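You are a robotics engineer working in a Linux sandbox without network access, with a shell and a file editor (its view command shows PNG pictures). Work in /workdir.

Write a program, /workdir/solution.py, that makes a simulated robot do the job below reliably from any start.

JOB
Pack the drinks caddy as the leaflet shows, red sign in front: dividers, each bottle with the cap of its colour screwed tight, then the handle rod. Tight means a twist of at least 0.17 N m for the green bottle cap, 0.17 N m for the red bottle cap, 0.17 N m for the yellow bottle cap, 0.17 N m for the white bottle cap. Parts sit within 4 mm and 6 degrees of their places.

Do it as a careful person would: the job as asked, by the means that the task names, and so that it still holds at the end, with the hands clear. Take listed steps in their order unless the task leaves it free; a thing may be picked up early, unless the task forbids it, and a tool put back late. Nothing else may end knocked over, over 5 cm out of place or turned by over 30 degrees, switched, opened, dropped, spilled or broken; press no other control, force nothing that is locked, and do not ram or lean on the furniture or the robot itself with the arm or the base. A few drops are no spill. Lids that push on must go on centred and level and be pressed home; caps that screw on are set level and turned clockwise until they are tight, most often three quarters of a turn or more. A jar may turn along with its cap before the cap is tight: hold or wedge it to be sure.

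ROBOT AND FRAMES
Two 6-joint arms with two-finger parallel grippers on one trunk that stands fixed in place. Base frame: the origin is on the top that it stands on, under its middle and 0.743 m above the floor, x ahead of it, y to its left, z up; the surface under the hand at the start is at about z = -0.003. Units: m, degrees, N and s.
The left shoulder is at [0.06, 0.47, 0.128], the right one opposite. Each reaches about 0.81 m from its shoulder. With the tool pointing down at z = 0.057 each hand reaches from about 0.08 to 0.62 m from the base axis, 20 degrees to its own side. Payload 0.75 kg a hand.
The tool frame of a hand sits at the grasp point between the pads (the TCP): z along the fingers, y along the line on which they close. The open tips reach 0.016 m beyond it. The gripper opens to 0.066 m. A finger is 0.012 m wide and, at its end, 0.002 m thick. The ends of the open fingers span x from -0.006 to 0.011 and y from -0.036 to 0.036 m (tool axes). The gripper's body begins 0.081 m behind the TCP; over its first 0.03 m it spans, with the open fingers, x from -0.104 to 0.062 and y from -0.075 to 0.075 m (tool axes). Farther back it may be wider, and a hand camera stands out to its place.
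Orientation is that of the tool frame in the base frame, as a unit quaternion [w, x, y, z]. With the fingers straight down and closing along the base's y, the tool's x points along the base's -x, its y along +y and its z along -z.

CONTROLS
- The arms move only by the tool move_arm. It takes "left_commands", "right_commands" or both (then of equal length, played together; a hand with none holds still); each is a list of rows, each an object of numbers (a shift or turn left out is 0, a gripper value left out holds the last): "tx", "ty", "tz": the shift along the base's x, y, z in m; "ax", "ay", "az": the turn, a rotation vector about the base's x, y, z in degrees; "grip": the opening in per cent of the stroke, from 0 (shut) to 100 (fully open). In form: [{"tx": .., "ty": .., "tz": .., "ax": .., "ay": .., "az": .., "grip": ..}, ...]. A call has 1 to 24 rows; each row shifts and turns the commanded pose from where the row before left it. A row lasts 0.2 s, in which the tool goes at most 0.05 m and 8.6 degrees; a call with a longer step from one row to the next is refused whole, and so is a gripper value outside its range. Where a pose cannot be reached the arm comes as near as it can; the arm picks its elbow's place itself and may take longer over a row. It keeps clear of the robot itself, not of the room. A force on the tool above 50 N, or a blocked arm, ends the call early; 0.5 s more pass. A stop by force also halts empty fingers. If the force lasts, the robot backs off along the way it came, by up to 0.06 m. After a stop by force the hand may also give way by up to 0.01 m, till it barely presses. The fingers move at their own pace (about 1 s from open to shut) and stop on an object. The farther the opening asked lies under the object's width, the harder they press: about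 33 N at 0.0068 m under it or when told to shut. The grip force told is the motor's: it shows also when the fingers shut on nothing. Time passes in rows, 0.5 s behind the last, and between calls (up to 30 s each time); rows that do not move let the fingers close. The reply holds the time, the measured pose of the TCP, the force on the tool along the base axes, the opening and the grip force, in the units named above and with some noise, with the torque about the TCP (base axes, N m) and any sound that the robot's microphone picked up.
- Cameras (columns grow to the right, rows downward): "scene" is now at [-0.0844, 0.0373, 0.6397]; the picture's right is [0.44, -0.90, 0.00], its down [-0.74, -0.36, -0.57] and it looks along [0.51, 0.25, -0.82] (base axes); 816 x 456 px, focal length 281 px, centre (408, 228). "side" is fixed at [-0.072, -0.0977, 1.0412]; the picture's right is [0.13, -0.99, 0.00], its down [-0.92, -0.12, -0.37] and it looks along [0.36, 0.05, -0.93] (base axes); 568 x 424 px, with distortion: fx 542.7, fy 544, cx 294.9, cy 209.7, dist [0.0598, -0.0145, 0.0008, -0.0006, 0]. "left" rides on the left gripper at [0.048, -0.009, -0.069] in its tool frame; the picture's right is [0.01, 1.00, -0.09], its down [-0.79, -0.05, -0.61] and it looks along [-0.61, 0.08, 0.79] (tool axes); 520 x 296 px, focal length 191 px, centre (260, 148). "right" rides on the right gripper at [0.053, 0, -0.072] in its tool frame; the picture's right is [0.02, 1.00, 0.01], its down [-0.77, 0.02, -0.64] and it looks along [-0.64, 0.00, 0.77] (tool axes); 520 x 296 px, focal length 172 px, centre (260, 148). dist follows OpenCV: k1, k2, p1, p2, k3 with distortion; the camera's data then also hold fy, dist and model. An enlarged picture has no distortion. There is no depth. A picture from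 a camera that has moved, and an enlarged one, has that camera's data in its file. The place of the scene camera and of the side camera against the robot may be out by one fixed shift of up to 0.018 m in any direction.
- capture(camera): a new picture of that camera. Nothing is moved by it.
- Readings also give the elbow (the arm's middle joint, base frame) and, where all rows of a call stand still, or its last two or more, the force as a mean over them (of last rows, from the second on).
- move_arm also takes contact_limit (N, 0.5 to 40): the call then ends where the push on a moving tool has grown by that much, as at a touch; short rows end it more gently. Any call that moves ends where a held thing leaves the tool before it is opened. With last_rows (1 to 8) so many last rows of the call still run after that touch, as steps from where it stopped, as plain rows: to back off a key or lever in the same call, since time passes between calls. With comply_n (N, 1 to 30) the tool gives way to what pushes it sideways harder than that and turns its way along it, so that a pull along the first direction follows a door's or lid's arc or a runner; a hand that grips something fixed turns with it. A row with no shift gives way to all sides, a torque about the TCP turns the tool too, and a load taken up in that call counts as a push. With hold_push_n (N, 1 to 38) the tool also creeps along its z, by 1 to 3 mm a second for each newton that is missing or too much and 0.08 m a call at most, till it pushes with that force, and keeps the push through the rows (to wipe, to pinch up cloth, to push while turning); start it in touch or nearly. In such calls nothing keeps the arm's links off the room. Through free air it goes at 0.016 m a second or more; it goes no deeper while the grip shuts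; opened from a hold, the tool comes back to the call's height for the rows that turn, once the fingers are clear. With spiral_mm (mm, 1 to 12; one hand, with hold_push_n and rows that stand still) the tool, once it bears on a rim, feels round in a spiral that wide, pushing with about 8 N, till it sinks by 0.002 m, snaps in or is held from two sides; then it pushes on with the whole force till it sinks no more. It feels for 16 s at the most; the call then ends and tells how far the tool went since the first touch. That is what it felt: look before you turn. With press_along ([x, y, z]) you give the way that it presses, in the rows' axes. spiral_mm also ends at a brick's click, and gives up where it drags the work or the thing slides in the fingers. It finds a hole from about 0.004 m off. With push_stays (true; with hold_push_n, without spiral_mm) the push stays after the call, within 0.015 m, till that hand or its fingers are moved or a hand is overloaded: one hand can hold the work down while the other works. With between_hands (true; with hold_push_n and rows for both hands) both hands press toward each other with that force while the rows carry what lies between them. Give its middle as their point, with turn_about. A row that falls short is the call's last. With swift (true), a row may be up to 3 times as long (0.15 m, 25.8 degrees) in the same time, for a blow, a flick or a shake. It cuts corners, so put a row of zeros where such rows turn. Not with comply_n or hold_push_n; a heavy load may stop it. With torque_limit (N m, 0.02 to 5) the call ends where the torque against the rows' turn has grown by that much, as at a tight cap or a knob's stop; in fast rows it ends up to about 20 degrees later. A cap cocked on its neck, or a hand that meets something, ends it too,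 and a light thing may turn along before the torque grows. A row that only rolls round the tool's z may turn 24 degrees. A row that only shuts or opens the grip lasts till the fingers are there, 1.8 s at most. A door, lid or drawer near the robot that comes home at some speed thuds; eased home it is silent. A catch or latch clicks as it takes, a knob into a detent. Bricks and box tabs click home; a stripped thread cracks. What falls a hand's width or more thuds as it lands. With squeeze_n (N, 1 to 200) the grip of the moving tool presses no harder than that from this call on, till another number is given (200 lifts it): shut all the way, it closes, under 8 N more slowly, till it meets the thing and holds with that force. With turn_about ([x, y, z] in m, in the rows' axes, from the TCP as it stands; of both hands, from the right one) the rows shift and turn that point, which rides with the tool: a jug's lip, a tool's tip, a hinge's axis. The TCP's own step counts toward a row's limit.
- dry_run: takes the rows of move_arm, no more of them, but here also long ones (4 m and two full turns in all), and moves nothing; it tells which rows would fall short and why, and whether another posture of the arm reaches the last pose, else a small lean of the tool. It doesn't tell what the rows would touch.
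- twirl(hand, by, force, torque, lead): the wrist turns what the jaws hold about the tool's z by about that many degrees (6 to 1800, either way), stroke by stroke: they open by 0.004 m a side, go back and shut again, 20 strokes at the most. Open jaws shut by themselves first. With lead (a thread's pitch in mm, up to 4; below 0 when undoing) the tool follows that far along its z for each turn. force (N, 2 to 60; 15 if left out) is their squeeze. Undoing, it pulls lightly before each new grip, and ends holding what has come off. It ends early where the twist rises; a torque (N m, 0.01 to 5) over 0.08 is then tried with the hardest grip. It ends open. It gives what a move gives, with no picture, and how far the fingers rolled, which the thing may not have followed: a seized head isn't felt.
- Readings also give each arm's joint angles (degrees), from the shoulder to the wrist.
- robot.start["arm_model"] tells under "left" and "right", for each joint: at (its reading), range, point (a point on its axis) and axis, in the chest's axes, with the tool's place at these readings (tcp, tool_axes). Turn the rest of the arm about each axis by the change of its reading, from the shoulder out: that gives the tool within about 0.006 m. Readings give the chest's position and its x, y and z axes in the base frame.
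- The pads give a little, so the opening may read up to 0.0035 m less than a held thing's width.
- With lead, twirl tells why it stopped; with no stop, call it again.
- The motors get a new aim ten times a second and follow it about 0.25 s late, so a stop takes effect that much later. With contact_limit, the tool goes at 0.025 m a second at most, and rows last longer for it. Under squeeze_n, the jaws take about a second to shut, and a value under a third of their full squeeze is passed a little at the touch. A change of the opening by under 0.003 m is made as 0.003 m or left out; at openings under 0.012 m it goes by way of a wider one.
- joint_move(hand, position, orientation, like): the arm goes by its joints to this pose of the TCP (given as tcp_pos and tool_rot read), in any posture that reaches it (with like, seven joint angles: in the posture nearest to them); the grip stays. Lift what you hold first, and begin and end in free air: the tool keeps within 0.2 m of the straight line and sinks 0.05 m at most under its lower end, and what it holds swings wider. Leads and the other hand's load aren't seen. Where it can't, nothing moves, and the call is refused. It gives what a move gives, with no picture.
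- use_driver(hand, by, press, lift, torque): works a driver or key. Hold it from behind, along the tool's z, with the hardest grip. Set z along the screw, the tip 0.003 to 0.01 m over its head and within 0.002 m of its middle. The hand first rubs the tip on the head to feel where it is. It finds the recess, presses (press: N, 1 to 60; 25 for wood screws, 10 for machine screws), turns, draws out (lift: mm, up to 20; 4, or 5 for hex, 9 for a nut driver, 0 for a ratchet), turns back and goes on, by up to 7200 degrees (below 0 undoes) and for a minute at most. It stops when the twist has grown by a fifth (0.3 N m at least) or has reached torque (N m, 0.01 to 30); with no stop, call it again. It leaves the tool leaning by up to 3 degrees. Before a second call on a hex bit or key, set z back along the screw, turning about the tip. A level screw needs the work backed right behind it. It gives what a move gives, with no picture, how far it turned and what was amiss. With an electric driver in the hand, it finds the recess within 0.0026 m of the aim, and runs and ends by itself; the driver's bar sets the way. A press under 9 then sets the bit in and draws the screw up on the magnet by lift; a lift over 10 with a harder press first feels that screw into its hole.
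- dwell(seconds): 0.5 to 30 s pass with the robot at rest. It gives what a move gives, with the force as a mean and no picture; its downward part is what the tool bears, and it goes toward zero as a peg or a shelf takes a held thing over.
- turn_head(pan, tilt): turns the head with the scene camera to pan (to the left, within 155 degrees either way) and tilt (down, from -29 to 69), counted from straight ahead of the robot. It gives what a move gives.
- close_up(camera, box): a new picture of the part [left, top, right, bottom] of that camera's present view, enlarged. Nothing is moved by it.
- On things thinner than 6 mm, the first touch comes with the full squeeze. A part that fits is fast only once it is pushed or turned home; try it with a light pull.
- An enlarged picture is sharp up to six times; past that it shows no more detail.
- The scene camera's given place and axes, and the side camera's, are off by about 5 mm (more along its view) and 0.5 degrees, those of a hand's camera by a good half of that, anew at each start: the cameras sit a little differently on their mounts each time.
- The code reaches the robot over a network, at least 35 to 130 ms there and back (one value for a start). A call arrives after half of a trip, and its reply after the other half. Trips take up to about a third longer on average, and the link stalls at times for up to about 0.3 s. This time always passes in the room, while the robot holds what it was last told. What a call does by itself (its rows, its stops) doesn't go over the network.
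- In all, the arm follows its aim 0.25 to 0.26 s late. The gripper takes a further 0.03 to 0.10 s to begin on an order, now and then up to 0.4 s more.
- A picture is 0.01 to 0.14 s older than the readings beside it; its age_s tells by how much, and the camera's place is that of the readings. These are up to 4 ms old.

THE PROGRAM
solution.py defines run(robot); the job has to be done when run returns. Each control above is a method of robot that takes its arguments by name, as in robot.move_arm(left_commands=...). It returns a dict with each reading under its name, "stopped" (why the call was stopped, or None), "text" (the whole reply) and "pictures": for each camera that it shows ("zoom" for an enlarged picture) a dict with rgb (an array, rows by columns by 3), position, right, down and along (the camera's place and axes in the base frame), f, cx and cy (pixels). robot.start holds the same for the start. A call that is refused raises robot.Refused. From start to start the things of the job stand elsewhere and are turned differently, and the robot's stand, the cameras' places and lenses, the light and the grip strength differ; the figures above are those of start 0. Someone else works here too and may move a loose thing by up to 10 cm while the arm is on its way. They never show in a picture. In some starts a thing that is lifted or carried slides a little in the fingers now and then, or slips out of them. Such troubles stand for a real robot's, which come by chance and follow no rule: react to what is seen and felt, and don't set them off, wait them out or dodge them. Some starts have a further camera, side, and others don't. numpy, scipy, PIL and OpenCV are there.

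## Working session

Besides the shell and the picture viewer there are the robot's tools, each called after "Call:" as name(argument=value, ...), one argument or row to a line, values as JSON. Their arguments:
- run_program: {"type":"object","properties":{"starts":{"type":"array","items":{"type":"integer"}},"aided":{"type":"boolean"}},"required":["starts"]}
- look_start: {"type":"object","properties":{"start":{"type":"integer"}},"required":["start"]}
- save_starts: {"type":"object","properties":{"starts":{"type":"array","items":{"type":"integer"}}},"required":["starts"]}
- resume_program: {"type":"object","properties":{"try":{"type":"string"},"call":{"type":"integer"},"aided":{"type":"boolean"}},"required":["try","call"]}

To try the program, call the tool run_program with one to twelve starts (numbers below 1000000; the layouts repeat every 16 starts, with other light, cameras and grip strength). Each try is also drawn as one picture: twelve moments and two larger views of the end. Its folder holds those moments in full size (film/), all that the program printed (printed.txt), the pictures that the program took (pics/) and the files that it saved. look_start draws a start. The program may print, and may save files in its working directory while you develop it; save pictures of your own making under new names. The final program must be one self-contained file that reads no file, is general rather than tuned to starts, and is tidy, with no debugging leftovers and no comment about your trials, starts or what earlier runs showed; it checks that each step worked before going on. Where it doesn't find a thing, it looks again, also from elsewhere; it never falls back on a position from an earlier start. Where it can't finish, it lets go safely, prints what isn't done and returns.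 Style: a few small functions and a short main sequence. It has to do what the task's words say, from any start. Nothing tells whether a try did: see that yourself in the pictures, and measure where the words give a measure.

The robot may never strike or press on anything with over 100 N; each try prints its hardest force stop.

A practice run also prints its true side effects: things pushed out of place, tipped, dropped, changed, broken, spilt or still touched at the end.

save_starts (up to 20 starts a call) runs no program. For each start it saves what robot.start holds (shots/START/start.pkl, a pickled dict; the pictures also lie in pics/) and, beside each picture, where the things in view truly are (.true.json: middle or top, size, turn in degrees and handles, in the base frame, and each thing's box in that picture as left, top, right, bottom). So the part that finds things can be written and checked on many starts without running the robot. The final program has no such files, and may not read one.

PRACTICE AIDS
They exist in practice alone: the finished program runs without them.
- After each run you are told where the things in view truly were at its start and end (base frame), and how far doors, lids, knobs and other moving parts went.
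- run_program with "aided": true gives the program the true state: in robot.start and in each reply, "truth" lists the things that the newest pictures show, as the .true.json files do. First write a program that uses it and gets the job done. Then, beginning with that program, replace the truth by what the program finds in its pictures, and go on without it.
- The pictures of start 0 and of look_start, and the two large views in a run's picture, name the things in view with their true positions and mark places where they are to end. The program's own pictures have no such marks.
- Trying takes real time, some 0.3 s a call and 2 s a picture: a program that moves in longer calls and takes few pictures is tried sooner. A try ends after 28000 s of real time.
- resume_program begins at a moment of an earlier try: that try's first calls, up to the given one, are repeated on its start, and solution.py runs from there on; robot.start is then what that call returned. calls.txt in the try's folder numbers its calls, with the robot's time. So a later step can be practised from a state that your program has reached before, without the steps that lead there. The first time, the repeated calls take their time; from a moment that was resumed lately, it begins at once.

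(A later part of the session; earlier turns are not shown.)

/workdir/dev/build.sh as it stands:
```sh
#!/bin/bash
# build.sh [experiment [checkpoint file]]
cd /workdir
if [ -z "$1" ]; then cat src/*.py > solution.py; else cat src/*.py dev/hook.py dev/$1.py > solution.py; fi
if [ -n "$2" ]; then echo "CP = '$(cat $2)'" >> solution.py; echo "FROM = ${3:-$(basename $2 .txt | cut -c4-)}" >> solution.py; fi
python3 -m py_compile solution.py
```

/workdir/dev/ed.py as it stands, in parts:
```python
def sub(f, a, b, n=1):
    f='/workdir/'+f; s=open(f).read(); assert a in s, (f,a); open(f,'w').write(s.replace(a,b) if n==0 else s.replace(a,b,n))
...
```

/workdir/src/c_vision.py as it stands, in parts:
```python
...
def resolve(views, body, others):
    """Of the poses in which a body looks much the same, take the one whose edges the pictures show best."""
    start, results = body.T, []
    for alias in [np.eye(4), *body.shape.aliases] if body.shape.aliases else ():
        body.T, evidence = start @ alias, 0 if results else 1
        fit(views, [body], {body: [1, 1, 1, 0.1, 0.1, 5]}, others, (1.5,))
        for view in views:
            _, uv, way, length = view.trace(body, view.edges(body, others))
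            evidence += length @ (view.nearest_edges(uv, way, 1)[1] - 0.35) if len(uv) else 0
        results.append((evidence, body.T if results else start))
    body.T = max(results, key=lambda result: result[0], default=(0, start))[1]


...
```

```bash
cd /workdir && cat src/g_handling.py
```

```text
# ---------------------------------------------------------------- handling

CADDY_SPOT = pose((0.185, -0.04, 0), rot(0, 0, -90))
PLAY = [1.5, 0.5, 1.5, 1.5, 3, 1]
SEATED = [1.5, 1.5, 1, 0.7, 0.7, 3]
SLIDING, ROCKING = [2, 2, 0, 0, 0, 1.2], [2, 2, 0.7, 0.6, 0.6, 1.2]


def look(rig, arm, target, margin=25, witness=False):
    """Correct the poses of an arm, its load and a target by its camera, and by the other arm's as a witness.

    A witness that has stood still also tells how the caddy has moved. Returns the share of each part's edges seen.
    """
    arms = [other for other in rig.arms if witness and other is not arm] + [arm]
    points = np.vstack([part.bounds(margin) for part in rig.known() if target.rides(part) or part is arm.load])
    views, known = [rig.view(points, a) for a in arms], rig.known()
    scene, held = ([part for part in known if part.rides(arm) == flag] for flag in (False, True))
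    if target.rides(rig.caddy) and target in scene and margin < 50:
        scene = [part for part in scene if part.rides(rig.caddy)]
    free = {a: a.doubt() for a in arms}
    for a, view in zip(arms, views):
        if free[a][0] < 1 and witness and rig.caddy in scene:
            free[rig.caddy] = ROCKING if rig.rod.carrier else SLIDING
            match(rig.caddy, free[rig.caddy], [view], scene, known, (0, 2, 5, 12))
        else:
            free[a] = np.maximum(free[a], 0.35)
            match(a, free[a], [view], scene, known, (0, 2, 4) if free[a][0] < 2 else (1, 1.5, 2.2))
        a.seen = a.read
    if held:
        free[arm.load] = PLAY
        match(arm.load, PLAY, views, held, known, (0, 1, 2, 4))
        resolve(views, arm.load, known)
    if target in scene and target is not rig.caddy:
        seated = target.carrier and target.shape is not ROD
        free[target] = SEATED if seated else freedom(target, 3, 1.5, 20 if target.shape is BOTTLE else 3)
        match(target, free[target], views, [part for part in scene if part.rides(target)], known, (1, 2))
        resolve(views, target, known)
    shares = fit(views, scene + held, free, known, (2, 1.3, 1))
    return {**shares, target: 0} if not target.carrier and wrong_colour(rig, views[-1], target) else shares


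def behold(rig, arm, part, margin, witness=False):
    """Look at a part. If the pictures do not show what is expected, nothing is learnt from them."""
    before = {thing: thing.T for thing in [*rig.arms, *rig.known()]}
    shares = look(rig, arm, part, margin, witness)
    if min(shares["all"] / 0.85, shares[part] / 0.65, shares[arm.load or part] / 0.5) < rig.clarity:
        for thing, T in before.items():
            thing.T = T
        part.known = bool(arm.load) or any(other.carrier for other in rig.known() if other.rides(part))
        raise Trouble(f"the {part.name} is not as expected")


def lookout(rig, arm):
    """A pose at the side from which an arm's camera watches the caddy."""
    at = np.array([0.05, 0.285 * arm.side, 0.23])
    x, y, _ = (rig.caddy.T if rig.caddy.known else CADDY_SPOT)[:3, 3] - at
    return pose(at, rot(0, 0, np.degrees(np.arctan2(y, x))) @ rot(0, -15, 0) @ DOWN)


def park(rig, arm):
    """Take an arm to its lookout, and open its fingers wide if they are empty."""
    if arm.bracing:
        return
    if norm(gap(arm.T, lookout(rig, arm))[0]) > 0.04:
        travel(rig, arm, lookout(rig, arm))
    if arm.opening < STROKE - 3 and not arm.load:
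        arm.grip(STROKE)


def gauge(rig):
    """The head cannot tell size from distance: scale the parts about it till the fingertips look their true size.

    Then shift it and them to where the arms' readings put them.
    """
    eye, ratios = rig.head.T[:3, 3], []
    for arm in rig.arms:
        rig.clarity = min(rig.clarity, look(rig, arm, rig.caddy, 120)[rig.caddy] + 0.02)
        tips = Body("fingertips", fingertip_shape(STROKE), arm.T)
        view = rig.view(tips.bounds(15))
        view.hands = []
        share = match(tips, [4, 4, 4, 0.2, 0.2, 0.2], [view], [tips], (), (1, 2))
        if share > 0.35:
            ratios.append(norm(tips.T[:3, 3] - eye) / norm(arm.T[:3, 3] - eye))
    ratio = np.clip(np.mean(ratios or 1), 0.96, 1.04)
    for thing in [*rig.arms, *rig.known()]:
        thing.T = nudged(thing.T, (ratio - 1) * (thing.T[:3, 3] - eye))
    for part in rig.known():
        part.scale *= ratio
    drift = np.mean([arm.error[0] for arm in rig.arms], axis=0)
    for thing in [rig.head, *rig.arms, *rig.known()]:
        thing.T = nudged(thing.T, -drift)
    rig.table = rig.caddy.T[2, 3]


def survey(rig, needed):
    """Find the parts whose places are not known: by the head camera, and then by each hand's from above."""
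    for least in (0.5, 0.38):
        if len(rig.known()) < len(rig.parts):
            for arm in rig.arms:
                park(rig, arm)
            find_missing(rig, rig.view(IN_SIGHT), least)
        for arm, x, y, yaw in ((rig.right, 0.36, -0.19, 55), (rig.left, 0.28, 0.3, -85)):
            if not all(part.known for part in needed) and rig.caddy.known and not arm.load:
                travel(rig, arm, pose((x, y, 0.26), rot(0, 0, yaw) @ DOWN))
                look(rig, arm, rig.caddy, 400)
                view = rig.view(grid((0.12, 0.55), (y + 0.05, y - 0.25 * arm.side), (0, 0.12)), arm)
                find_missing(rig, view, least - 0.05)
                park(rig, arm)
        if all(part.known for part in needed):
            return
    raise Trouble("cannot find: " + ", ".join(part.name for part in needed if not part.known))


def reach_round(rig, arms, part, grasps, goals, opening):
    """Bring open fingers round a part, so that it can go to one of the goals. Returns arm, grasp and goal."""
    for back, margin in ((0.07, 80), (0.03, 35)):
        merit, arm, hold, goal = choose(rig, arms, part, grasps, goals, opening - 4)
        if merit < 0:
            raise Trouble(f"there is no way to take the {part.name}")
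        arms = [arm]
        park(rig, rig.left if arm is rig.right else rig.right)
        if abs(arm.opening - opening) > 3:
            arm.grip(opening)
        travel(rig, arm, along(part.T @ hold, -back))
        behold(rig, arm, part, margin, witness=bool(part.carrier))
    arm.feed(part.T @ hold, (part.T @ hold)[:3, 2], 6, 11)
    if norm(arm.miss(part.T @ hold)[0]) > 6:
        arm.failures.append(part.T @ hold)
        raise Trouble(f"the fingers do not get round the {part.name}")
    return arm, hold, goal


def clasp(arm, part, width):
    arm.grip(0)
    if not max(width * part.scale - 4, 1) < arm.opening < width * part.scale + 2.5:
        arm.failures.append(arm.T)
        raise Trouble(f"the fingers missed the {part.name}")


def pick(rig, arms, part, grasps, goals, width, spare=18):
    """Take hold of a part, unless it is held. Returns the arm and the goal that suits its grasp."""
    if part.carrier in rig.arms:
        arm = part.carrier
        return arm, max(goals, key=lambda goal: min(ease(rig, arm, holding(arm, goal), width, part), 0.3)
                        - 0.001 * norm(gap(part.T, goal.T)[1]))
    arm, hold, goal = reach_round(rig, arms, part, grasps, goals, width * part.scale + spare)
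    clasp(arm, part, width)
    arm.load, arm.origin = part, Placed(part.seat, part.carrier)
    part.ride(arm)
    part.seat[1, 3] -= apply(part.seat @ hold, PINCH)[1]
    return arm, goal


def lift(rig, arm):
    """Raise the load clear of what it stood on or in."""
    inside = arm.load.distance(rig.caddy) < 10
    height = rig.table + (0.11 if inside else 0.05) - arm.load.bounds()[:, 2].min()
    if height > 0:
        arm.reach(raised(arm.T, height), 0.012)


def release(arm, carrier=None, wider=10):
    """Let go of the load and draw the fingers back."""
    if arm.load:
        arm.load.ride(carrier)
    arm.load = None
    arm.grip(arm.opening + wider)
    arm.reach(along(arm.T, -0.045), 0.012)


def holding(arm, place, short=0):
    """The tool pose that holds the load at a place, or so many mm short of it."""
    return place.T @ pose(-short * MM * arm.load.shape.way) @ inv(arm.load.seat)


def set_down(rig, arm, place):
    travel(rig, arm, raised(holding(arm, place), 0.025))
    arm.feed(raised(holding(arm, place), -0.02))
    release(arm, place.carrier)


def bring(rig, arm, place, short):
    """Carry the load to so many mm short of a place. Where that is narrow, it goes in by eye from the roomiest side."""
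    def room(aside):
        T = nudged(holding(arm, place, short), aside)
        return min(*clearances(rig, T, arm.opening, arm.load), 26, 100 * arm.slack(T))

    distances = np.arange(10) * 0.01
    way = min(prism(circle(1, 16), 2, 0, 0.6), key=lambda way: sum(1 / max(room(d * way), 0.5) for d in distances))
    far = max(distances, key=lambda d: room(d * way) - 40 * d)
    travel(rig, arm, nudged(holding(arm, place, short), far * way))
    for distance in np.linspace(far, 0, int(np.ceil(far / 0.035)) + 1)[1:]:
        behold(rig, arm, rig.caddy, 10, witness=True)
        arm.feed(nudged(holding(arm, place, short), distance * way), -unit(way), 8, 15)


def shortfall(arm, place):
    """How far the load still has to go along its way to a place (mm), and that way."""
    way = place.T[:3, :3] @ arm.load.shape.way
    return arm.miss(holding(arm, place))[0] @ way, way


def advance(rig, arm, place, *stages):
    """Feed the load by eye to each of some distances short of a place (mm). False if something blocks it."""
    target = next((part for part in reversed(rig.known()) if place.rides(part)), rig.caddy)
    for short in stages:
        distance, way = shortfall(arm, place)
        if distance > short + 2 or short == stages[-1]:
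            behold(rig, arm, target, 10, witness=True)
            if arm.opening < 1:
                raise Trouble(f"the {arm.load.name} has slipped out")
            if not arm.feed(holding(arm, place, short), way, limit=4 if way[2] < -0.5 else 14):
                return False
    return True


def goes_in(rig, arm, place, *stages):
    """Advance, and see whether the load has got there or has pushed the caddy along."""
    free = advance(rig, arm, place, *stages)
    behold(rig, arm, rig.caddy, 10, witness=True)
    return free and shortfall(arm, place)[0] < stages[-1] + 4


def withdraw(arm, place, short):
    arm.feed(holding(arm, place, short), -shortfall(arm, place)[1], 8, 20)


def enter(rig, arm, mouth, asides=(0, 0, 0, 0)):
    """Feed the load through a mouth. Where it meets the rim, draw it back and try again a little aside (mm)."""
    for aside in asides:
        if goes_in(rig, arm, Placed(pose((0, aside * MM, 0)), mouth), 15, 5, -9):
            return
        withdraw(arm, mouth, 20)
    raise Trouble(f"the {arm.load.name} does not go in")


def seat(rig, arm, place, wider, leeways=(5, 5, 8)):
    """Feed the load the rest of the way to its place, and let go. Where it binds, draw it back a little and try again."""
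    part = arm.load
    for leeway in leeways:
        arm.feed(holding(arm, place, 0.5), step=6, limit=6)
        behold(rig, arm, place.carrier, 10, witness=True)
        distance, _ = shortfall(arm, place)
        if distance < leeway:
            release(arm, place.carrier, wider)
            part.seat[2, 3] = place.seat[2, 3]
            return
        withdraw(arm, place, distance + 4)
    raise Trouble(f"the {part.name} is stuck")


def offset(rig, arm, part, place):
    """How far a part is seen to be from a place, in mm and degrees."""
    behold(rig, arm, part, 30, witness=True)
    return norm(gap(place.T, part.T)[0]) / MM, abs(wrap(heading(part.T) - heading(place.T), 180))
```

```bash
cd /workdir && cat src/h_job.py
```

```text
# ---------------------------------------------------------------- the job

CELLS = {"green": (-30.5, -26.3), "red": (30.5, -26.3), "yellow": (-30.5, 26.3), "white": (30.5, 26.3)}
CAP_WIDTH, CAP_LOOSE, CAP_HOME = 35.0, 115.5, 109.0
SNUG, TIGHT = 0.14, 0.32


def in_caddy(rig, point, yaw=0):
    return Placed(rig.caddy.at(point, rot(0, 0, yaw)), rig.caddy)


def above(place, height, yaw=0):
    return Placed(nudged(place.seat, (0, 0, height), (0, 0, yaw)), place.carrier)


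def cell(rig, bottle, yaw=0):
    return in_caddy(rig, (*CELLS[bottle.name.split()[0]], FLOOR), yaw)


def prepare(rig):
    for arm in rig.arms:
        rig.calibrate(arm)
        arm.move(raised(arm.T, 0.04))
        park(rig, arm)
    rig.aim_head(8, 56)
    survey(rig, [rig.caddy])
    gauge(rig)
    with suppress(Trouble):
        survey(rig, rig.parts.values())


def astray(caddy, distance, angle):
    shift, turn = gap(caddy.T, CADDY_SPOT)
    return bool(caddy.carrier) or norm(shift[:2]) > distance * MM or norm(turn) > angle


def turn_to_front(rig, caddy):
    """Stand the caddy where both arms reach it, with its sign to the robot. With bottles in it, it is slid."""
    if not astray(caddy, 10, 3):
        return
    spot, height = Placed(raised(CADDY_SPOT, rig.table)), 40 * (len(rig.packed()) < 4)
    grasps = [(grasp(caddy, (x, 0, HOLE_Z - 11), azimuth, 0), 0) for x in (-POST_X, POST_X) for azimuth in (-90, 90)]
    arms = sorted((arm for arm in rig.arms if not arm.load), key=lambda arm: -choose(rig, [arm], caddy, grasps, [spot], 23)[0])
    arm, _ = pick(rig, arms, caddy, grasps, [spot], 9)
    for axes in ((0, 0, 1), (1, 1, 1)):
        arm.reach(nudged(arm.T, gap(caddy.T, raised(spot.T, height * MM))[0] * axes), 0.012)
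    arm.move(holding(arm, spot, height))
    advance(rig, arm, spot, 15, -6)
    release(arm, wider=26)
    caddy.T = spot.T
    park(rig, arm)
    find_caddy(rig)
    face_sign(rig.view(caddy.bounds(60)), caddy)
    if astray(caddy, 15, 5):
        raise Trouble("the caddy does not face the front")


def insert_divider(rig, divider):
    """The long divider only just fits between the posts: it comes in at an angle and is turned there."""
    long = divider.shape is LONG
    places = [in_caddy(rig, (0, 0, FLOOR + 24 * long), yaw + 90 * (not long)) for yaw in (0, 180)]
    grasps = [(grasp(divider, (x, 0, DIVIDER_TOP - 9), azimuth, tilt), -(0.003 if long else 0.01) * abs(x) - 0.002 * abs(tilt))
              for x in (-30, -24, -18, -13, 13, 18, 24, 30) for azimuth in (0, 180) for tilt in range(-36, 37, 4)]
    arm, place = pick(rig, rig.arms, divider, grasps, places, 5)
    lift(rig, arm)
    mouth = above(place, RIB_TOP * divider.scale * MM - place.seat[2, 3])
    turns = {e: [holding(arm, above(mouth, 0, yaw * e), 40) for yaw in (45, 30, 15)] for e in (-1, 1)}
    side = max(turns, key=lambda e: min(*clearances(rig, turns[e][0], 5, divider), *(50 * arm.slack(T) for T in turns[e])))
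    bring(rig, arm, above(mouth, 0, 45 * side * long), 44)
    for yaw, short in ((30, 38), (21, 32), (12, 26), (3, 21)) if long else ():
        advance(rig, arm, above(mouth, 0, yaw * side), short)
    enter(rig, arm, mouth, (0, 0, 0.7, -0.7, 0, 1.3, -1.3, 0))
    seat(rig, arm, place, 10, (4, 6, 8 if long else 26))
    place.seat[2, 3] = FLOOR * divider.scale * MM
    divider.T = place.T
    if offset(rig, arm, divider, place)[0] > 3:
        raise Trouble(f"the {divider.name} is not down in its slots")


def insert_bottle(rig, bottle):
    """A bottle that the wrist cannot turn to fit its cell in one go is set down on the way."""
    places = [cell(rig, bottle, yaw) for yaw in (0, 180)]
    grasps = [(grasp(bottle, (0, 0, 122), azimuth, tilt), -0.004 * abs(tilt))
              for azimuth in range(0, 360, 15) for tilt in (-45, -30, -15, 0, 15, 30)]
    if not bottle.carrier and choose(rig, [rig.right], bottle, grasps, places, 40)[0] < 0.5:
        spots = [Placed(pose((0.3, -0.25, rig.table), rot(0, 0, yaw))) for yaw in range(0, 360, 60)]
        arm, spot = pick(rig, [rig.right], bottle, grasps, spots, 26)
        lift(rig, arm)
        set_down(rig, arm, spot)
        bottle.T = spot.T
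    arm, place = pick(rig, rig.arms[::-1], bottle, grasps, places, 26)
    recheck(rig, BOTTLE)
    lift(rig, arm)
    mouth = above(place, DIVIDER_TOP * bottle.scale * MM)
    bring(rig, arm, mouth, 30)
    enter(rig, arm, mouth)
    seat(rig, arm, place, 8)
    if offset(rig, arm, bottle, place)[0] > 8:
        raise Trouble(f"the {bottle.name} is not down in its cell")


def set_on(rig, cap):
    bottle = rig.parts[cap.name.replace("cap", "bottle")]
    places = [Placed(bottle.at((0, 0, CAP_LOOSE), rot(0, 0, yaw)), bottle) for yaw in range(0, 360, 15)]
    grasps = [(grasp(cap, (0, 0, 13), azimuth, tilt), -0.006 * abs(tilt))
              for azimuth in range(0, 360, 30) for tilt in (-30, -15, 0, 15, 30)]
    arm, place = pick(rig, rig.arms, cap, grasps, places, CAP_WIDTH)
    lift(rig, arm)
    bring(rig, arm, place, 44)
    advance(rig, arm, place, 27, 15, 0)
    seat(rig, arm, place, 8)
    if offset(rig, arm, cap, place)[0] > 4:
        raise Trouble(f"the {cap.name} does not sit on its bottle")


def twist_grasps(bottle):
    """Grasps of a bottle by its cap, in the middle of the turn that the caddy's post leaves to the hand."""
    azimuth = -30 * np.sign(bottle.seat[0, 3] * bottle.seat[1, 3]) - heading(bottle.seat)
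    return [(grasp(bottle, (0, 0, CAP_HOME + 16), azimuth + half, 0) @ pose((1.5 * MM, 0, 0)), 0) for half in (0, 180)]


def stroke(arm, twists):
    """Turn the held cap clockwise by 40 degrees at most, noting the twists. Returns how far it went, and whether it is tight."""
    turned = 0
    while turned < 40:
        step = min(2.5 if max(twists[-4:]) > SNUG or max(twists[-16:]) > 1.5 * SNUG else 10, 40 - turned)
        twists.append(arm.roll(step))
        turned += step
        if twists[-1] > TIGHT - 0.03 and np.mean([arm.roll(0) for _ in range(3)]) > TIGHT:
            return turned, True
    return turned, False


@contextmanager
def braced(rig):
    """The left hand holds the caddy by a post. It comes in level, with its wrist bent up, to leave room above."""
    arm, caddy = rig.left, rig.caddy
    hold = grasp(caddy, (-POST_X - 1.5, 0, 105), 0, -80)
    gate = raised(along(caddy.T @ hold, -0.09), 0.04)
    for other in rig.arms:
        park(rig, other)
    try:
        arm.swing(gate, -55)
        reach_round(rig, [arm], caddy, [(hold, 0)], [caddy], 48)
        clasp(arm, caddy, 31)
        arm.bracing = True
        yield
    finally:
        arm.bracing = False
        release(arm)
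        arm.reach(gate)
        arm.swing(lookout(rig, arm), 80)
        park(rig, arm)


def screw_tight(rig, cap):
    """The bottle wedges itself in its cell against the twist, and is turned back once the cap is tight."""
    arm, bottle, opening = rig.right, cap.carrier, CAP_WIDTH * cap.scale + 7
    turned, tight, twists = 20, False, [0]
    with braced(rig):
        reach_round(rig, [arm], bottle, twist_grasps(bottle), [bottle], opening + 2)
        for _ in range(32):
            arm.roll(-turned)
            clasp(arm, cap, CAP_WIDTH)
            turned, tight = stroke(arm, twists)
            if tight:
                arm.roll(-17)
                break
            arm.grip(opening)
        release(arm, wider=8 * tight)
    place = Placed(bottle.at((0, 0, CAP_HOME)), bottle)
    cap.T = place.T
    behold(rig, arm, bottle, 30, witness=True)
    if offset(rig, arm, cap, place)[0] > 2.5 or not tight:
        raise Trouble(f"the {cap.name} is not screwed down")


def straighten(rig, bottle):
    """Stand a bottle in the middle of its cell."""
    place = cell(rig, bottle, 180 * round(heading(inv(rig.caddy.T) @ bottle.T) / 180))
    for tolerance in (1.8, 2, 2.3, 2.8):
        if bottle.carrier is rig.caddy:
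            distance, angle = offset(rig, rig.right, bottle, place)
            if distance < tolerance and angle < 1.5 * tolerance:
                return
        arm, _ = pick(rig, [rig.right], bottle, twist_grasps(bottle), [bottle], CAP_WIDTH, 10)
        for short in (3, 1.5):
            behold(rig, arm, rig.caddy, 10, witness=True)
            arm.settle(holding(arm, place, short))
        release(arm, rig.caddy, 8)
    raise Trouble(f"the {bottle.name} stands askew")


def rod_grasps(rod, x):
    return [(grasp(rod, (x, 0, 1), 0, tilt), -0.01 * abs(tilt + 10)) for tilt in range(-30, 21, 10)]


def ring_mouth(rig, x):
    return in_caddy(rig, (x - 4.5 - ROD_END, 0, HOLE_Z))


def hang_in_ring(rig, rod):
    """Feed the rod through the left ring till it balances there."""
    mouth, place, grasps = ring_mouth(rig, -POST_X), in_caddy(rig, (-POST_X, 0, HOLE_Z)), rod_grasps(rod, -24)
    if not rod.carrier:
        roll = np.degrees(np.arcsin(rod.T[2, 1]))
        rod.T = max((rod.T @ pose(R=rot(-roll, 0, 0) @ rot(0, 0, yaw)) for yaw in (0, 180)),
                    key=lambda T: sum(ease(rig, rig.left, T @ hold, 28, rod) for hold, _ in grasps))
    arm, _ = pick(rig, [rig.left], rod, grasps, [place], 14)
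    lift(rig, arm)
    bring(rig, arm, mouth, 40)
    try:
        enter(rig, arm, mouth)
        if not all(goes_in(rig, arm, place, short) for short in (62, 42, 21, 0)):
            raise Trouble("the rod sticks in its ring")
    except Trouble:
        withdraw(arm, mouth, 30)
        raise
    release(arm, rig.caddy)


def insert_rod(rig, rod):
    """Once the rod hangs in one ring, it is taken between the posts and fed through the other."""
    if rod.carrier is not rig.caddy:
        hang_in_ring(rig, rod)
    mouth, place = ring_mouth(rig, POST_X), in_caddy(rig, (0, 0, HOLE_Z - 1))
    arm, _ = pick(rig, rig.arms, rod, rod_grasps(rod, 33), [place], 14)
    try:
        advance(rig, arm, mouth, 28)
        enter(rig, arm, mouth)
        for _ in range(5):
            if abs(shortfall(arm, place)[0]) > 1.2:
                arm.settle(holding(arm, place))
                behold(rig, arm, rig.caddy, 10, witness=True)
    finally:
        release(arm, rig.caddy)
    if offset(rig, arm, rod, place)[0] > 2.5:
        raise Trouble("the rod is not centred")


STEPS = [(turn_to_front, "caddy"), (insert_divider, "long divider"), (insert_divider, "short divider"),
         *((step, f"{colour} {kind}") for step, kind in ((insert_bottle, "bottle"), (set_on, "cap"),
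                                                         (screw_tight, "cap"), (straighten, "bottle")) for colour in CELLS),
         (insert_rod, "rod")]


def recover(rig):
    """Draw the hands back, with what they still hold, and find the caddy again."""
    for arm in rig.arms:
        if arm.load and arm.opening < 1:
            arm.load.known = False
            release(arm)
        if arm.load:
            arm.reach(raised(arm.T, 0.02))
        elif arm.opening < STROKE - 3:
            release(arm, wider=6)
            park(rig, arm)
    if rig.caddy.known and not rig.caddy.carrier:
        find_caddy(rig)


def attempt(rig, step, part, tries=5):
    for n in range(tries):
        try:
            if n:
                recover(rig)
            survey(rig, [rig.caddy, part])
            if astray(rig.caddy, 25, 10) and rig.rod.carrier is not rig.caddy:
                turn_to_front(rig, rig.caddy)
            return step(rig, part)
        except (Trouble, rig.robot.Refused) as trouble:
            print(f"Trouble: {trouble}.")
    raise Trouble(f"giving up on the {part.name}")


def clear_hands(rig):
    """Put back what is still held, and take both hands aside."""
    for arm in rig.arms:
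        with suppress(Trouble, rig.robot.Refused):
            if arm.load:
                set_down(rig, arm, arm.origin)
            elif arm.opening < STROKE - 3:
                release(arm, wider=6)
            park(rig, arm)


def run(robot):
    rig, steps = Rig(robot), list(STEPS)
    try:
        prepare(rig)
        while steps:
            step, name = steps[0]
            attempt(rig, step, rig.parts[name])
            del steps[0]
    except (Trouble, robot.Refused) as trouble:
        print(f"Stopped: {trouble}. Not done:", ", ".join(f"{step.__name__.replace('_', ' ')} ({name})" for step, name in steps))
    clear_hands(rig)
```

```bash
cd /workdir && cat dev/hook.py dev/e10.py dev/mock.py dev/ed.py dev/brief.py
```

```text
# ---- development only
import pickle, time, os
np.set_printoptions(precision=2, suppress=True, linewidth=170)
_n = [0]
def show(tag, view, bodies, others=()):
    k = 1.5 if view.size[0] < 600 else 1.0
    im = cv2.resize(view.rgb[:, :, ::-1].copy(), None, fx=k, fy=k, interpolation=cv2.INTER_CUBIC)
    for n, b in enumerate(bodies):
        for p in view.project(b.world(b.shape.points[view.edges(b, [*bodies, *others])])):
            cv2.circle(im, tuple(np.int32(((p + 0.5) * k - 0.5) * 16)), 11, [(255, 0, 0), (0, 255, 0), (255, 0, 255), (255, 255, 0)][n % 4], -1, cv2.LINE_AA, 4)
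    _n[0] += 1
    cv2.putText(im, f'{_n[0]} {tag}', (5, 18), 0, 0.6, (0, 255, 255), 2)
    cv2.imwrite(f'v{_n[0]:03d}_{tag}.jpg', im, [cv2.IMWRITE_JPEG_QUALITY, 88])
def G(A, B):
    s, t = gap(A, B); return f'{s*1000} {t}'
def TR(rig): return {t['name']: t for t in rig.state.get('truth', [])}
NAMES = {'caddy': ('drinks caddy', CADDY), 'long divider': ('long pale divider', LONG), 'short divider': ('short dark divider', SHORT), 'rod': ('handle rod', ROD),
         **{f'{c} cap': (f'{c} bottle cap', CAP) for c in ('green', 'red', 'yellow', 'white')},
         **{f'{c} bottle': (f'{n} bottle', BOTTLE) for c, n in (('green', 'cane juice'), ('red', 'rose drink'), ('yellow', 'turmeric drink'), ('white', 'coconut milk'))}}
def true_bodies(truth, s=None):
    T = {t['name']: t for t in truth}; out = {}
    s = s or T['drinks caddy']['size'][2] / 0.1953
    for n, (tn, sh) in NAMES.items():
        if tn in T:
            t = T[tn]; z = t['centre'][2] if n == 'rod' else t['foot_top_z'][0]
            out[n] = Body(n, sh, pose((*t['centre'][:2], z), rot(0, 0, t['yaw'])), s)
    return out
def rel(rig, b):
    """estimated and true pose of b in the caddy frame (mm, yaw)"""
    T = TR(rig); c = rig.caddy
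    e = np.r_[apply(inv(c.T), b.world(b.shape.middle)) * 1000, wrap(heading(b.T) - heading(c.T), 180)]
    t, tc = T.get(NAMES[b.name][0]), T.get('drinks caddy')
    if not t or not tc: return f'est {e}'
    C = pose((*tc['centre'][:2], tc['foot_top_z'][0]), rot(0, 0, tc['yaw']))
    return f"est {e} true {np.r_[apply(inv(C), t['centre']) * 1000, wrap(t['yaw'] - tc['yaw'], 180)]} tilt {t['tilt']}"
def trace_calls():
    g = globals()
    logf = open('log.txt', 'w'); import builtins
    g['say'] = builtins.print
    g['print'] = lambda *a, **k: builtins.print(*a, file=logf, flush=True)
    _locate = g['locate']
    def locate(rig, view, wanted, least):
        t0 = time.time(); T0 = wanted[0].T; was = wanted[0].known; r = _locate(rig, view, wanted, least)
        print('RELOCATE' if was else 'locate', [(p.name, p.known) for p in wanted], r, G(T0, wanted[0].T) if was else '', f'{time.time() - t0:.0f}s'); return r
    _resolve = g['resolve']
    def resolve(views, body, others):
        T0 = body.T; _resolve(views, body, others)
        if norm(gap(T0, body.T)[0]) > 0.003 or norm(gap(T0, body.T)[1]) > 5: print('ALIAS', body.name, G(T0, body.T))
    g['resolve'] = resolve
    _travel = g['travel']
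    def travel(*a):
        t0 = time.process_time(); _travel(*a)
        if time.process_time() - t0 > 8: print(f'SLOW travel {time.process_time() - t0:.0f}')
    g['travel'] = travel
    _settle = Arm.settle
    def settle(self, goal):
        n = self.rig.n; _settle(self, goal); print(f'settle {self.rig.n - n}', np.round(self.miss(goal)[0], 1))
    Arm.settle = settle
    g['locate'] = locate
    _find = g['find_missing']
    def find_missing(rig, view, least):
        _find(rig, view, least); show('find', view, rig.known())
    g['find_missing'] = find_missing
    _view = Rig.view
    def view(self, points, arm=None):
        v = _view(self, points, arm); self.recent = (getattr(self, 'recent', []) + [v])[-2:]; return v
    Rig.view = view
    _call = Rig.call
    def call(self, control, **k):
        self.n = getattr(self, 'n', 0) + 1
        try: r = _call(self, control, **k)
        except Trouble as t: print(f'   #{self.n} STOP'); raise
        if control == 'close_up': self.shots = getattr(self, 'shots', [])[-3:] + [{**r['pictures']['zoom'], 'rgb': cv2.imencode('.png', np.asarray(r['pictures']['zoom']['rgb'], np.uint8))[1]}]
        if r.get('stopped'): print(f'   #{self.n} STOP', r['stopped'])
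        for l in r.get('text', '').splitlines():
            if 'sound' in l or 'heard' in l: print(f'   #{self.n} SOUND', l[:100])
        was = self.__dict__.setdefault('was', {}); now = {t['name']: t for t in r.get('truth') or []}
        for name, (tn, _) in NAMES.items():
            if tn in now:
                v = np.r_[np.array(now[tn]['centre']) * 1000, now[tn]['yaw'] * ('cap' not in name), now[tn]['tilt']]
                held = any(self.parts[name].rides(a) for a in self.arms); d = v - was.get(name, v); d[3] = wrap(d[3])
                moved = norm(d[:3]) > 3.5 or abs(d[3]) > (15 if 'bottle' in name else 2.5) or abs(d[4]) > 2.5
                if moved and not held and (not self.parts[name].carrier or abs(d[4]) > 5): print(f'   #{self.n} MOVED {name}', ' '.join(f'{x:.0f}' for x in d))
                if name == 'caddy': self.just = 'caddy' * bool(moved)
                if moved or held or name not in was or (self.parts[name].carrier and self.__dict__.get('just')): was[name] = v
        return r
    Rig.call = call
    _look = g['look']
    def look(rig, arm, target, *a, **k):
        T0 = arm.T; t0 = time.time(); rig.recent = []; rig.shots = []; before = snapshot(rig)
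        s = _look(rig, arm, target, *a, **k)
        if RECORD: pickle.dump(dict(before=before, after=snapshot(rig), shots=rig.shots, args=(arm.name, target.name, a, k), truth=rig.state.get('truth'), share=s['all']), open(f'k{_n[0] + len(rig.recent):03d}.pkl', 'wb'))
        for v in rig.recent: show(target.name.replace(' ', '_'), v, rig.known())
        print(f'#{rig.n} v{_n[0]} look {arm.name} {target.name} {s[target]:.2f}' + (f' ALL{s["all"]:.2f}' if s['all'] < 0.58 else ''), f'load {s[arm.load]:.2f} {rel(rig, arm.load)}' if arm.load else '', 'corr', G(T0, arm.T), f'{time.time() - t0:.0f}s')
        return s
    g['look'] = look
    _fc = g['find_caddy']
    def find_caddy(rig):
        T0 = rig.caddy.T
        try: _fc(rig)
        finally:
            show('head', rig.recent[-1], rig.known()); t = TR(rig).get('drinks caddy')
            print(f'#{rig.n} v{_n[0]} caddy', rig.caddy.T[:3, 3] * 1000, f'{heading(rig.caddy.T):.1f}', 'moved', G(T0, rig.caddy.T), t and (t['centre'], t['yaw']))
    g['find_caddy'] = find_caddy
    _choose = g['choose']
    def choose(rig, arms, part, *a):
        t0 = time.time(); r = _choose(rig, arms, part, *a)
        if r[1]: print(f'choose {part.name} {r[0]:.2f} {r[1].name} at', apply(r[2], PINCH) * 1000, 'z', r[2][:3, 2], 'x', (r[3].T @ r[2])[:3, 0], f'{time.time() - t0:.1f}s')
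        return r
    g['choose'] = choose
    _move = Arm.move
    def move(self, goal, *a, **k):
        far = norm(gap(self.T, goal)[0]) > 0.008
        _move(self, goal, *a, **k)
        if far and VERBOSE: print(f'   #{self.rig.n} move {self.name}', goal[:3, 3] * 1000, 'left', G(self.T, goal), 'F', self.rig.state[self.name + '_ft_force'])
    Arm.move = move
    _roll = Arm.roll
    def roll(self, a):
        m = _roll(self, a)
        if m > 0.12 or m < -0.12: print(f'   roll {a} {m:.2f}')
        return m
    Arm.roll = roll
    _clasp = g['clasp']
    def clasp(arm, part, width):
        try: _clasp(arm, part, width)
        finally:
            if not part.carrier or part.shape is not CAP or abs(arm.opening / part.scale - 34) > 1.5: print(f'grip {arm.opening / part.scale:.1f}')
    g['clasp'] = clasp
    _feed = Arm.feed
    def feed(self, goal, *a, **k):
        self.steps = []
        r = _feed(self, goal, *a, **k)
        print(f'   #{self.rig.n} feed', r, ' | '.join(self.steps), 'turn', self.miss(goal)[1]); self.steps = None
        return r
    Arm.feed = feed
    _shift = Arm.shift
    def shift(self, *a, **k):
        _shift(self, *a, **k)
        if getattr(self, 'steps', None) is not None:
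            import inspect
            g = inspect.currentframe().f_back.f_locals['goal']; m = self.miss(g)[0]; w = inspect.currentframe().f_back.f_locals['way']
            self.steps.append(f'{m[0]:.1f},{m[1]:.1f},{m[2]:.1f} F{-self.reading("ft_force") @ w:.1f}')
    Arm.shift = shift
VERBOSE = False; RECORD = True

import zlib, base64, traceback
def snapshot(rig):
    st = {k: v for k, v in rig.state.items() if k not in ('pictures', 'truth', 'text')}
    st['pictures'] = {k: {**p, 'rgb': np.zeros_like(p['rgb'])} for k, p in rig.state['pictures'].items()}
    d = dict(state=st, n=rig.n, head=rig.head.T, arms=[(a.error, a.camera.seat, a.seen, a.load and a.load.name) for a in rig.arms],
             parts={k: (p.seat, p.scale, p.known, p.carrier and p.carrier.name) for k, p in rig.parts.items()})
    return base64.b64encode(zlib.compress(pickle.dumps(d))).decode()
def checkpoint(rig, tag):
    open(f'cp_{tag}.txt', 'w').write(snapshot(rig))
    print('CHECKPOINT', tag, rig.n, 'time', rig.state['time_s'])
def restore(robot, text):
    d = pickle.loads(zlib.decompress(base64.b64decode(text)))
    class Rb: start = d['state']
    rig = Rig(Rb); rig.robot = robot; rig.head.T = d['head']; rig.n = d['n']
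    who = {**rig.parts, 'left': rig.left, 'right': rig.right, None: None}
    for a, (e, c, s, l) in zip(rig.arms, d['arms']):
        a.error, a.camera.seat, a.seen, a.load = e, c, s, who[l]; a.update()
    for k, (seat, scale, known, carrier) in d['parts'].items():
        p = rig.parts[k]; p.seat, p.scale, p.known, p.carrier = seat, scale, known, who[carrier]
    return rig
def guarded(f):
    def run(robot):
        try: f(robot)
        except Exception:
            print(traceback.format_exc()); say(traceback.format_exc()[-300:])
    return run
trace_calls()
_attempt = attempt
def attempt(rig, step, part, *a):
    t0 = time.time(); _attempt(rig, step, part, *a)
    print('DONE', rel(rig, part), f'{time.time() - t0:.0f}s'); checkpoint(rig, f'{STEPS.index((step, part.name)) + 1}')
_clear = clear_hands
def clear_hands(rig):
    _clear(rig); show('end', rig.view(rig.caddy.bounds(40)), [])
_run = run
@guarded
def run(robot):
    if 'CP' not in globals(): return _run(robot)
    rig = restore(robot, CP)
    for step, name in STEPS[FROM:]: attempt(rig, step, rig.parts[name])
    clear_hands(rig)
"""python3 dev/mock.py layouts... : runs solution.py on an ideal robot with blank pictures (smoke test, reach, clearance)."""
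import sys,os,pickle,glob,json,runpy,numpy as np,builtins
from scipy.spatial.transform import Rotation as Ro

def go(n):
    os.makedirs(f'/workdir/w/mock/{n}',exist_ok=True); os.chdir(f'/workdir/w/mock/{n}')
    g={'__name__':'s'}; src=open('/workdir/solution.py').read()
    exec(compile(src,'/workdir/solution.py','exec'),g)
    if 'true_bodies' not in g: exec(open('/workdir/dev/hook.py').read(),g)
    g['RECORD']=False; g['show']=lambda *a,**k:None
    st=pickle.load(open(f'/workdir/shots/{n}/start.pkl','rb')); truth={}
    for f in glob.glob(f'/workdir/shots/{n}/pics/*.true.json'):
        d=json.load(open(f)); d=d if isinstance(d,list) else d['things']; truth.update({t['name']:t for t in d})
    TB=g['true_bodies'](truth.values()); rigs=[]; count={'fit':0,'search':0}; worst={}
    init=g['Rig'].__init__
    def ini(self,*a): init(self,*a); rigs.append(self)
    g['Rig'].__init__=ini
    _fit,_search=g['fit'],g['search']
    def fit(views,bodies,free,*a,**k):
        count['fit']+=1
        if count['fit']%25==1: _fit(views,bodies,free,*a,**k)
        return {b:0.8 for b in [*bodies,'all']}
    def search(thing,*a,**k):
        count['search']+=1
        if count['search']%25==1: T=thing.T; _search(thing,*a,**k); thing.T=T
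    g['fit'],g['search']=fit,search
    g['colour_error']=lambda *a:0.0
    def find_missing(rig,view,least):
        for k,p in rig.parts.items():
            if not p.known and k in TB: p.carrier=None; p.T,p.scale,p.known=TB[k].T,TB[k].scale,True
    g['find_missing']=find_missing; g['face_sign']=lambda *a:None
    class Robot:
        start=st
        class Refused(Exception): pass
        def __init__(s): s.n=0
        def reply(s,**k):
            s.n+=1; return {**{a:b for a,b in rigs[-1].state.items() if a!='pictures'},'stopped':None,'text':'','pictures':{},**k}
        def move_arm(s,**k):
            rig=rigs[-1]; out={}
            for arm in rig.arms:
                h=arm.name; rows=k.get(h+'_commands')
                if not rows: continue
                assert len(rows)<=24
                p=np.array(rig.state[h+'_tcp_pos'],float); R=Ro.from_quat(np.roll(rig.state[h+'_tool_rot'],-1)); w=rig.state[h+'_grip_width']
                for r in rows:
                    d=np.array([r['tx'],r['ty'],r['tz']]); t=np.array([r['ax'],r['ay'],r['az']])
                    roll=np.linalg.norm(np.cross(t,R.as_matrix()[:,2]))<0.3
                    assert np.linalg.norm(d)<=0.05 and np.linalg.norm(t)<=(24 if roll else 8.6),r
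                    p=p+d; R=Ro.from_rotvec(t,degrees=True)*R; T=g['nudged'](g['pose'](p,R.as_matrix()),*arm.error)
                    if 'grip' in r:
                        assert 0<=r['grip']<=100; w=r['grip']*0.00066
                        if w<0.002 and rig.known():
                            P=g['apply'](T,g['PINCH']); near=min(rig.known(),key=lambda b:b.shape.distance(b.local(P[None]))-5*(b.shape is g['CAP']))
                            w={'caddy':9 if T[2,2]<-.5 else 31,'divider':5,'bottle':26,'cap':35,'rod':14}[near.name.split()[-1]]*near.scale*.001-.001 if near.shape.distance(near.local(P[None]))<3 else 0
                    sl=arm.slack(T)
                    if sl<0.05 and s.n>8: worst[h,'slack']=min(worst.get((h,'slack'),(9,)),(round(float(sl),2),s.n,str(np.round(arm.joints(T),2)),str(np.round(T[:3,3],2))))
                    hand=g['Body']('',g['hand_shape'](round(w*1000)),T)
                    for b in rig.known():
                        if b.rides(arm) or b.shape.distance(b.local(g['apply'](T,g['PINCH'])[None]))<12: continue
                        dd=hand.distance(b)
                        if arm.load and np.linalg.norm(d)>0.0125:
                            dl=arm.load.distance(b)
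                            if dl<12: key=('LOAD',arm.load.name,b.name); worst[key]=min(worst.get(key,(99,)),(round(float(dl),1),s.n))
                        if dd<3.5: key=(h,arm.load and arm.load.name,b.name); worst[key]=min(worst.get(key,(9,)),(round(float(dd),1),s.n))
                out.update({h+'_tcp_pos':list(p),h+'_tool_rot':list(np.roll(R.as_quat(),1)),h+'_grip_width':w,h+'_ft_force':[0,0,1.0],**({h+'_grasp_force':30*(rows[-1]['grip']==0)} if 'grip' in rows[-1] else {}),h+'_moment':[0,0,0.4*(s.n%40>30)]})
            if 'torque_limit' in k and s.n%7==0: out['stopped']='torque'
            return s.reply(**out)
        def joint_move(s,hand,position,orientation,like): return s.reply(**{hand+'_tcp_pos':position,hand+'_tool_rot':orientation,hand+'_joint angles':like})
        def turn_head(s,**k): return s.reply()
        def dwell(s,**k): return s.reply()
        def pic(s,c): p=st['pictures'][c]; return {**p,'rgb':np.full_like(p['rgb'],90)}
        def capture(s,camera): return s.reply(pictures={camera:s.pic(camera)})
        def close_up(s,camera,box): return s.reply(pictures={'zoom':s.pic(camera)})
    r=Robot(); g['run'](r); builtins.print(n,'calls',r.n,{k:v for k,v in worst.items() if k!=('right',None,'caddy') or v[0]<-1},[l[:80] for l in open('log.txt') if l.startswith(('Trou','Stop','Trace'))][:2])
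for n in sys.argv[1:]: go(int(n))
def sub(f, a, b, n=1):
    f='/workdir/'+f; s=open(f).read(); assert a in s, (f,a); open(f,'w').write(s.replace(a,b) if n==0 else s.replace(a,b,n))
def cut(f, a, b, new):
    f='/workdir/'+f; s=open(f).read(); i=s.index(a); j=s.index(b,i) if b else len(s); open(f,'w').write(s[:i]+new+s[j:])
A,B,C,D,E,F,G,H=['src/'+n+'.py' for n in 'a_geometry b_shapes c_vision d_arm e_finding f_planning g_handling h_job'.split()]
import sys,re
# brief.py log [from] [to]: one compact line per phase
t=open(sys.argv[1]).read()
if len(sys.argv)>2: t=t[t.index(sys.argv[2]):]
if len(sys.argv)>3 and sys.argv[3] in t: t=t[:t.index(sys.argv[3])]
out=[]
for l in t.splitlines():
    if l.startswith('Traceback'): out.append('\n'+t.strip().splitlines()[-1][:150]); break
    m=re.match(r'#(\d+) v(\d+) look (\w+) (.+?) (\d\.\d\d(?: ALL\S+)?) +(load (\d\.\d\d) est \[(.*?)\]( true \[(.*?)\] tilt (\d+))?)?',l)
    if m:
        s=f'v{m[2]}:{m[5][1:]}'
        if m[7]: s+=f'/{m[7][1:]}'
        if m[10]:
            e=[float(a)-float(b) for a,b in zip(m[8].split(),m[10].split())]; e[3]=(e[3]+90)%180-90
            if max(map(abs,e[:3]))>1.9 or int(m[11])>2: s+='!'+','.join(f'{v:.0f}' for v in e)+f't{m[11]}'
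        out.append(s)
    elif ' feed ' in l:
        F=re.findall(r'(-?[\d.]+) F(-?[\d.]+)',l)
        out.append('ok' if 'True' in l else f'BLOCK({F[-1][0]},F{F[-1][1]})' if F else 'BLOCK')
    elif l.startswith('CHECK'): out.append('|'+' '.join(l.split()[1:3])+'\n')
    elif l.startswith('choose'): m=re.match(r'choose (.*?) (-?\d\.\d\d) (.)',l); out.append(f'ch{m[3]}{m[2]}')
    elif l.startswith(('locate','FED')): pass
    elif l.startswith('   roll'): out.append('r'+l.split()[1]+':'+l.split()[2].replace('0.','.'))
    elif l.startswith('DONE'): out.append('DONE '+re.sub(r' +',' ',re.sub(r'(-?\d+\.\d)\d',r'\1',l[5:])))
    elif re.match(r'#\d+ v\d+ caddy',l): out.append('<'+re.sub(r' +',' ',re.sub(r'(\d)\.\d{0,2}([ \]])',r'\1\2',l))+'>')
    else: out.append('<'+re.sub(r' +',' ',l.strip())[:130]+'>')
s=' '.join(out); s=re.sub(r' ok\b','',s); s=re.sub(r'<#(\d+) MOVED ',r'<#\1 ',s); s=re.sub(r'<grip ([\d.]+)>',r'g\1',s)
print('\n'.join(l[:900] for l in s.splitlines()))
```

```bash
cd /workdir && dev/build.sh e10 && (OMP_NUM_THREADS=1 python3 dev/mock.py 0 1 2 3 > w/m1.txt 2>&1 & OMP_NUM_THREADS=1 python3 dev/mock.py 4 5 6 7 > w/m2.txt 2>&1; wait; cat w/m1.txt w/m2.txt | cut -c1-700)
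```

```text
0 calls 130 {} ['Trouble: the long divider is not down in its slots.\n', 'Trouble: there is no way to take the long divider.\n']
1 calls 132 {} ['Trouble: the long divider is not down in its slots.\n', 'Trouble: there is no way to take the long divider.\n']
2 calls 132 {} ['Trouble: the long divider is not down in its slots.\n', 'Trouble: there is no way to take the long divider.\n']
3 calls 131 {} ['Trouble: the long divider is not down in its slots.\n', 'Trouble: there is no way to take the long divider.\n']
4 calls 129 {('left', None, 'short divider'): (-1.5, 63)} ['Trouble: the long divider is not down in its slots.\n', 'Trouble: there is no way to take the long divider.\n']
5 calls 130 {} ['Trouble: the long divider is not down in its slots.\n', 'Trouble: there is no way to take the long divider.\n']
6 calls 133 {} ['Trouble: the long divider is not down in its slots.\n', 'Trouble: there is no way to take the long divider.\n']
7 calls 136 {} ['Trouble: the long divider is not down in its slots.\n', 'Trouble: there is no way to take the long divider.\n']
```

```bash
cd /workdir && cut -c1-260 w/mock/0/log.txt | tail -42
```

```text
ALIAS long divider [  0.   0. -15.] [0. 0. 0.]
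#56 v0 look left long divider 0.80  corr [0. 0. 0.] [0. 0. 0.] 0s
   #64 feed True -1.5,-2.0,-38.9 F1.0 | -1.4,-1.8,-32.9 F1.0 | -1.1,-1.5,-26.9 F1.0 | -0.9,-1.2,-20.9 F1.0 | -0.6,-0.8,-14.9 F1.0 | -0.4,-0.5,-8.9 F1.0 | -0.1,-0.2,-3.0 F1.0 | 0.1,0.1,1.5 F1.0 turn [-0.  0. -0.]
grip 4.0
ALIAS long divider [  0.  -0. -15.] [-0.  0.  0.]
#71 v0 look left caddy 0.80 load 0.80 est [-22.96  55.43 116.59 -45.  ] corr [0. 0. 0.] [0. 0. 0.] 0s
   #75 feed True -20.3,-8.4,9.0 F0.0 | -12.9,-5.4,3.0 F0.0 | -5.5,-2.3,0.6 F0.0 | 1.4,0.6,0.1 F0.0 turn [ 0. -0. -0.]
#77 v0 look left caddy 0.80 load 0.80 est [-10.91  26.33 131.47 -45.  ] corr [0. 0. 0.] [0. 0. 0.] 0s
   #81 feed True -18.9,-7.8,0.0 F0.0 | -11.5,-4.8,0.0 F0.0 | -4.2,-1.7,0.0 F0.0 | 1.4,0.6,0.0 F0.0 turn [-0. -0. -0.]
#83 v0 look left caddy 0.80 load 0.80 est [  0.57  -1.39 131.59 -45.  ] corr [0. 0. 0.] [0. 0. 0.] 0s
   #85 feed True 0.3,0.1,-2.0 F1.0 | 0.1,0.0,1.5 F1.0 turn [-0.   0.   0.6]
#87 v0 look left caddy 0.80 load 0.80 est [  0.02  -0.06 124.09 -30.6 ] corr [0. 0. 0.] [0. 0. 0.] 0s
   #88 feed True 0.0,0.0,-0.5 F1.0 turn [-0.    0.    1.92]
#90 v0 look left caddy 0.80 load 0.80 est [  0.    -0.01 120.09 -22.92] corr [0. 0. 0.] [0. 0. 0.] 0s
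   #92 feed True 0.0,0.0,-2.5 F1.0 | 0.0,0.0,1.5 F1.0 turn [-0.    0.    0.44]
#94 v0 look left caddy 0.80 load 0.80 est [  0.    -0.   112.09 -12.44] corr [0. 0. 0.] [0. 0. 0.] 0s
   #95 feed True 0.0,0.0,0.5 F1.0 turn [-0.    0.    1.89]
#97 v0 look left caddy 0.80 load 0.80 est [  0.    -0.   108.09  -4.89] corr [0. 0. 0.] [0. 0. 0.] 0s
   #99 feed True 0.0,0.0,-1.5 F1.0 | 0.0,0.0,1.5 F1.0 turn [0.  0.  0.2]
#101 v0 look left caddy 0.80 load 0.80 est [  0.    -0.   101.09  -0.2 ] corr [0. 0. 0.] [0. 0. 0.] 0s
   #103 feed True 0.0,0.0,-4.5 F1.0 | 0.0,0.0,-0.5 F1.0 turn [0.   0.   0.01]
#105 v0 look left caddy 0.80 load 0.80 est [ 0.   -0.   93.09 -0.01] corr [-0. -0.  0.] [-0.  0. -0.] 0s
   #109 feed True 0.0,0.0,-10.5 F1.0 | 0.0,0.0,-6.5 F1.0 | 0.0,0.0,-2.5 F1.0 | 0.0,0.0,1.5 F1.0 turn [0. 0. 0.]
#111 v0 look left caddy 0.80 load 0.80 est [ 0.   -0.   77.09 -0.  ] corr [0. 0. 0.] [0. 0. 0.] 0s
   #113 feed True 0.0,0.0,-4.7 F1.0 | 0.0,0.0,1.3 F1.0 turn [0. 0. 0.]
#115 v0 look left caddy 0.80 load 0.80 est [ 0.   -0.   65.09 -0.  ] corr [0. 0. 0.] [0. 0. 0.] 0s
ALIAS long divider [  0.   0. -15.] [0. 0. 0.]
#119 v0 look left long divider 0.80  corr [0. 0. 0.] [0. 0. 0.] 0s
Trouble: the long divider is not down in its slots.
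#126 v0 caddy [185. -40.  -3.] -90.0 moved [0. 0. 0.] [0. 0. 0.] None
choose long divider -0.40 left at [13.18  0.   57.79] z [-0.14  0.   -0.99] x [-0.   -0.99  0.14] 0.8s
Trouble: there is no way to take the long divider.
#127 v0 caddy [185. -40.  -3.] -90.0 moved [0. 0. 0.] [0. 0. 0.] None
choose long divider -0.40 left at [13.18  0.   57.79] z [-0.14  0.   -0.99] x [-0.   -0.99  0.14] 0.8s
Trouble: there is no way to take the long divider.
#128 v0 caddy [185. -40.  -3.] -90.0 moved [0. 0. 0.] [0. 0. 0.] None
choose long divider -0.40 left at [13.18  0.   57.79] z [-0.14  0.   -0.99] x [-0.   -0.99  0.14] 0.8s
Trouble: there is no way to take the long divider.
#129 v0 caddy [185. -40.  -3.] -90.0 moved [0. 0. 0.] [0. 0. 0.] None
choose long divider -0.40 left at [13.18  0.   57.79] z [-0.14  0.   -0.99] x [-0.   -0.99  0.14] 0.8s
Trouble: there is no way to take the long divider.
Stopped: giving up on the long divider. Not done: insert divider (long divider), insert divider (short divider), insert bottle (green bottle), insert bottle (red bottle), insert bottle (yellow bottle), insert bottle (white bottle), set on (green cap), set on (
```

```bash
cd /workdir && python3 - <<'E'
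exec(open('/workdir/dev/ed.py').read())
sub(C,"        body.T, evidence = start @ alias, 0 if results else 1\n","        body.T, evidence = start @ alias, 0\n")
sub(C,"        results.append((evidence, body.T if results else start))\n","        results.append((evidence, body.T) if results else (max(evidence, 0) + 1, start))\n")
E
dev/build.sh e10 && (OMP_NUM_THREADS=1 python3 dev/mock.py 0 1 2 3 > w/m1.txt 2>&1 & OMP_NUM_THREADS=1 python3 dev/mock.py 4 5 6 7 > w/m2.txt 2>&1; wait; cat w/m1.txt w/m2.txt | cut -c1-700)
```

```text
0 calls 1027 {('left', None, 'caddy'): (2.8, 986)} []
1 calls 1070 {('left', None, 'caddy'): (2.2, 1028)} []
2 calls 986 {} []
3 calls 1026 {('left', None, 'caddy'): (2.8, 985)} []
4 calls 1023 {('right', None, 'yellow cap'): (2.9, 667)} []
5 calls 1023 {('right', None, 'yellow cap'): (2.9, 610)} []
6 calls 1067 {('right', 'slack'): (-0.17, 243, '[  1.   -32.62  71.24  48.04]', '[0.54 0.01 0.18]')} []
7 calls 1020 {('right', None, 'yellow cap'): (3.2, 611)} []
```

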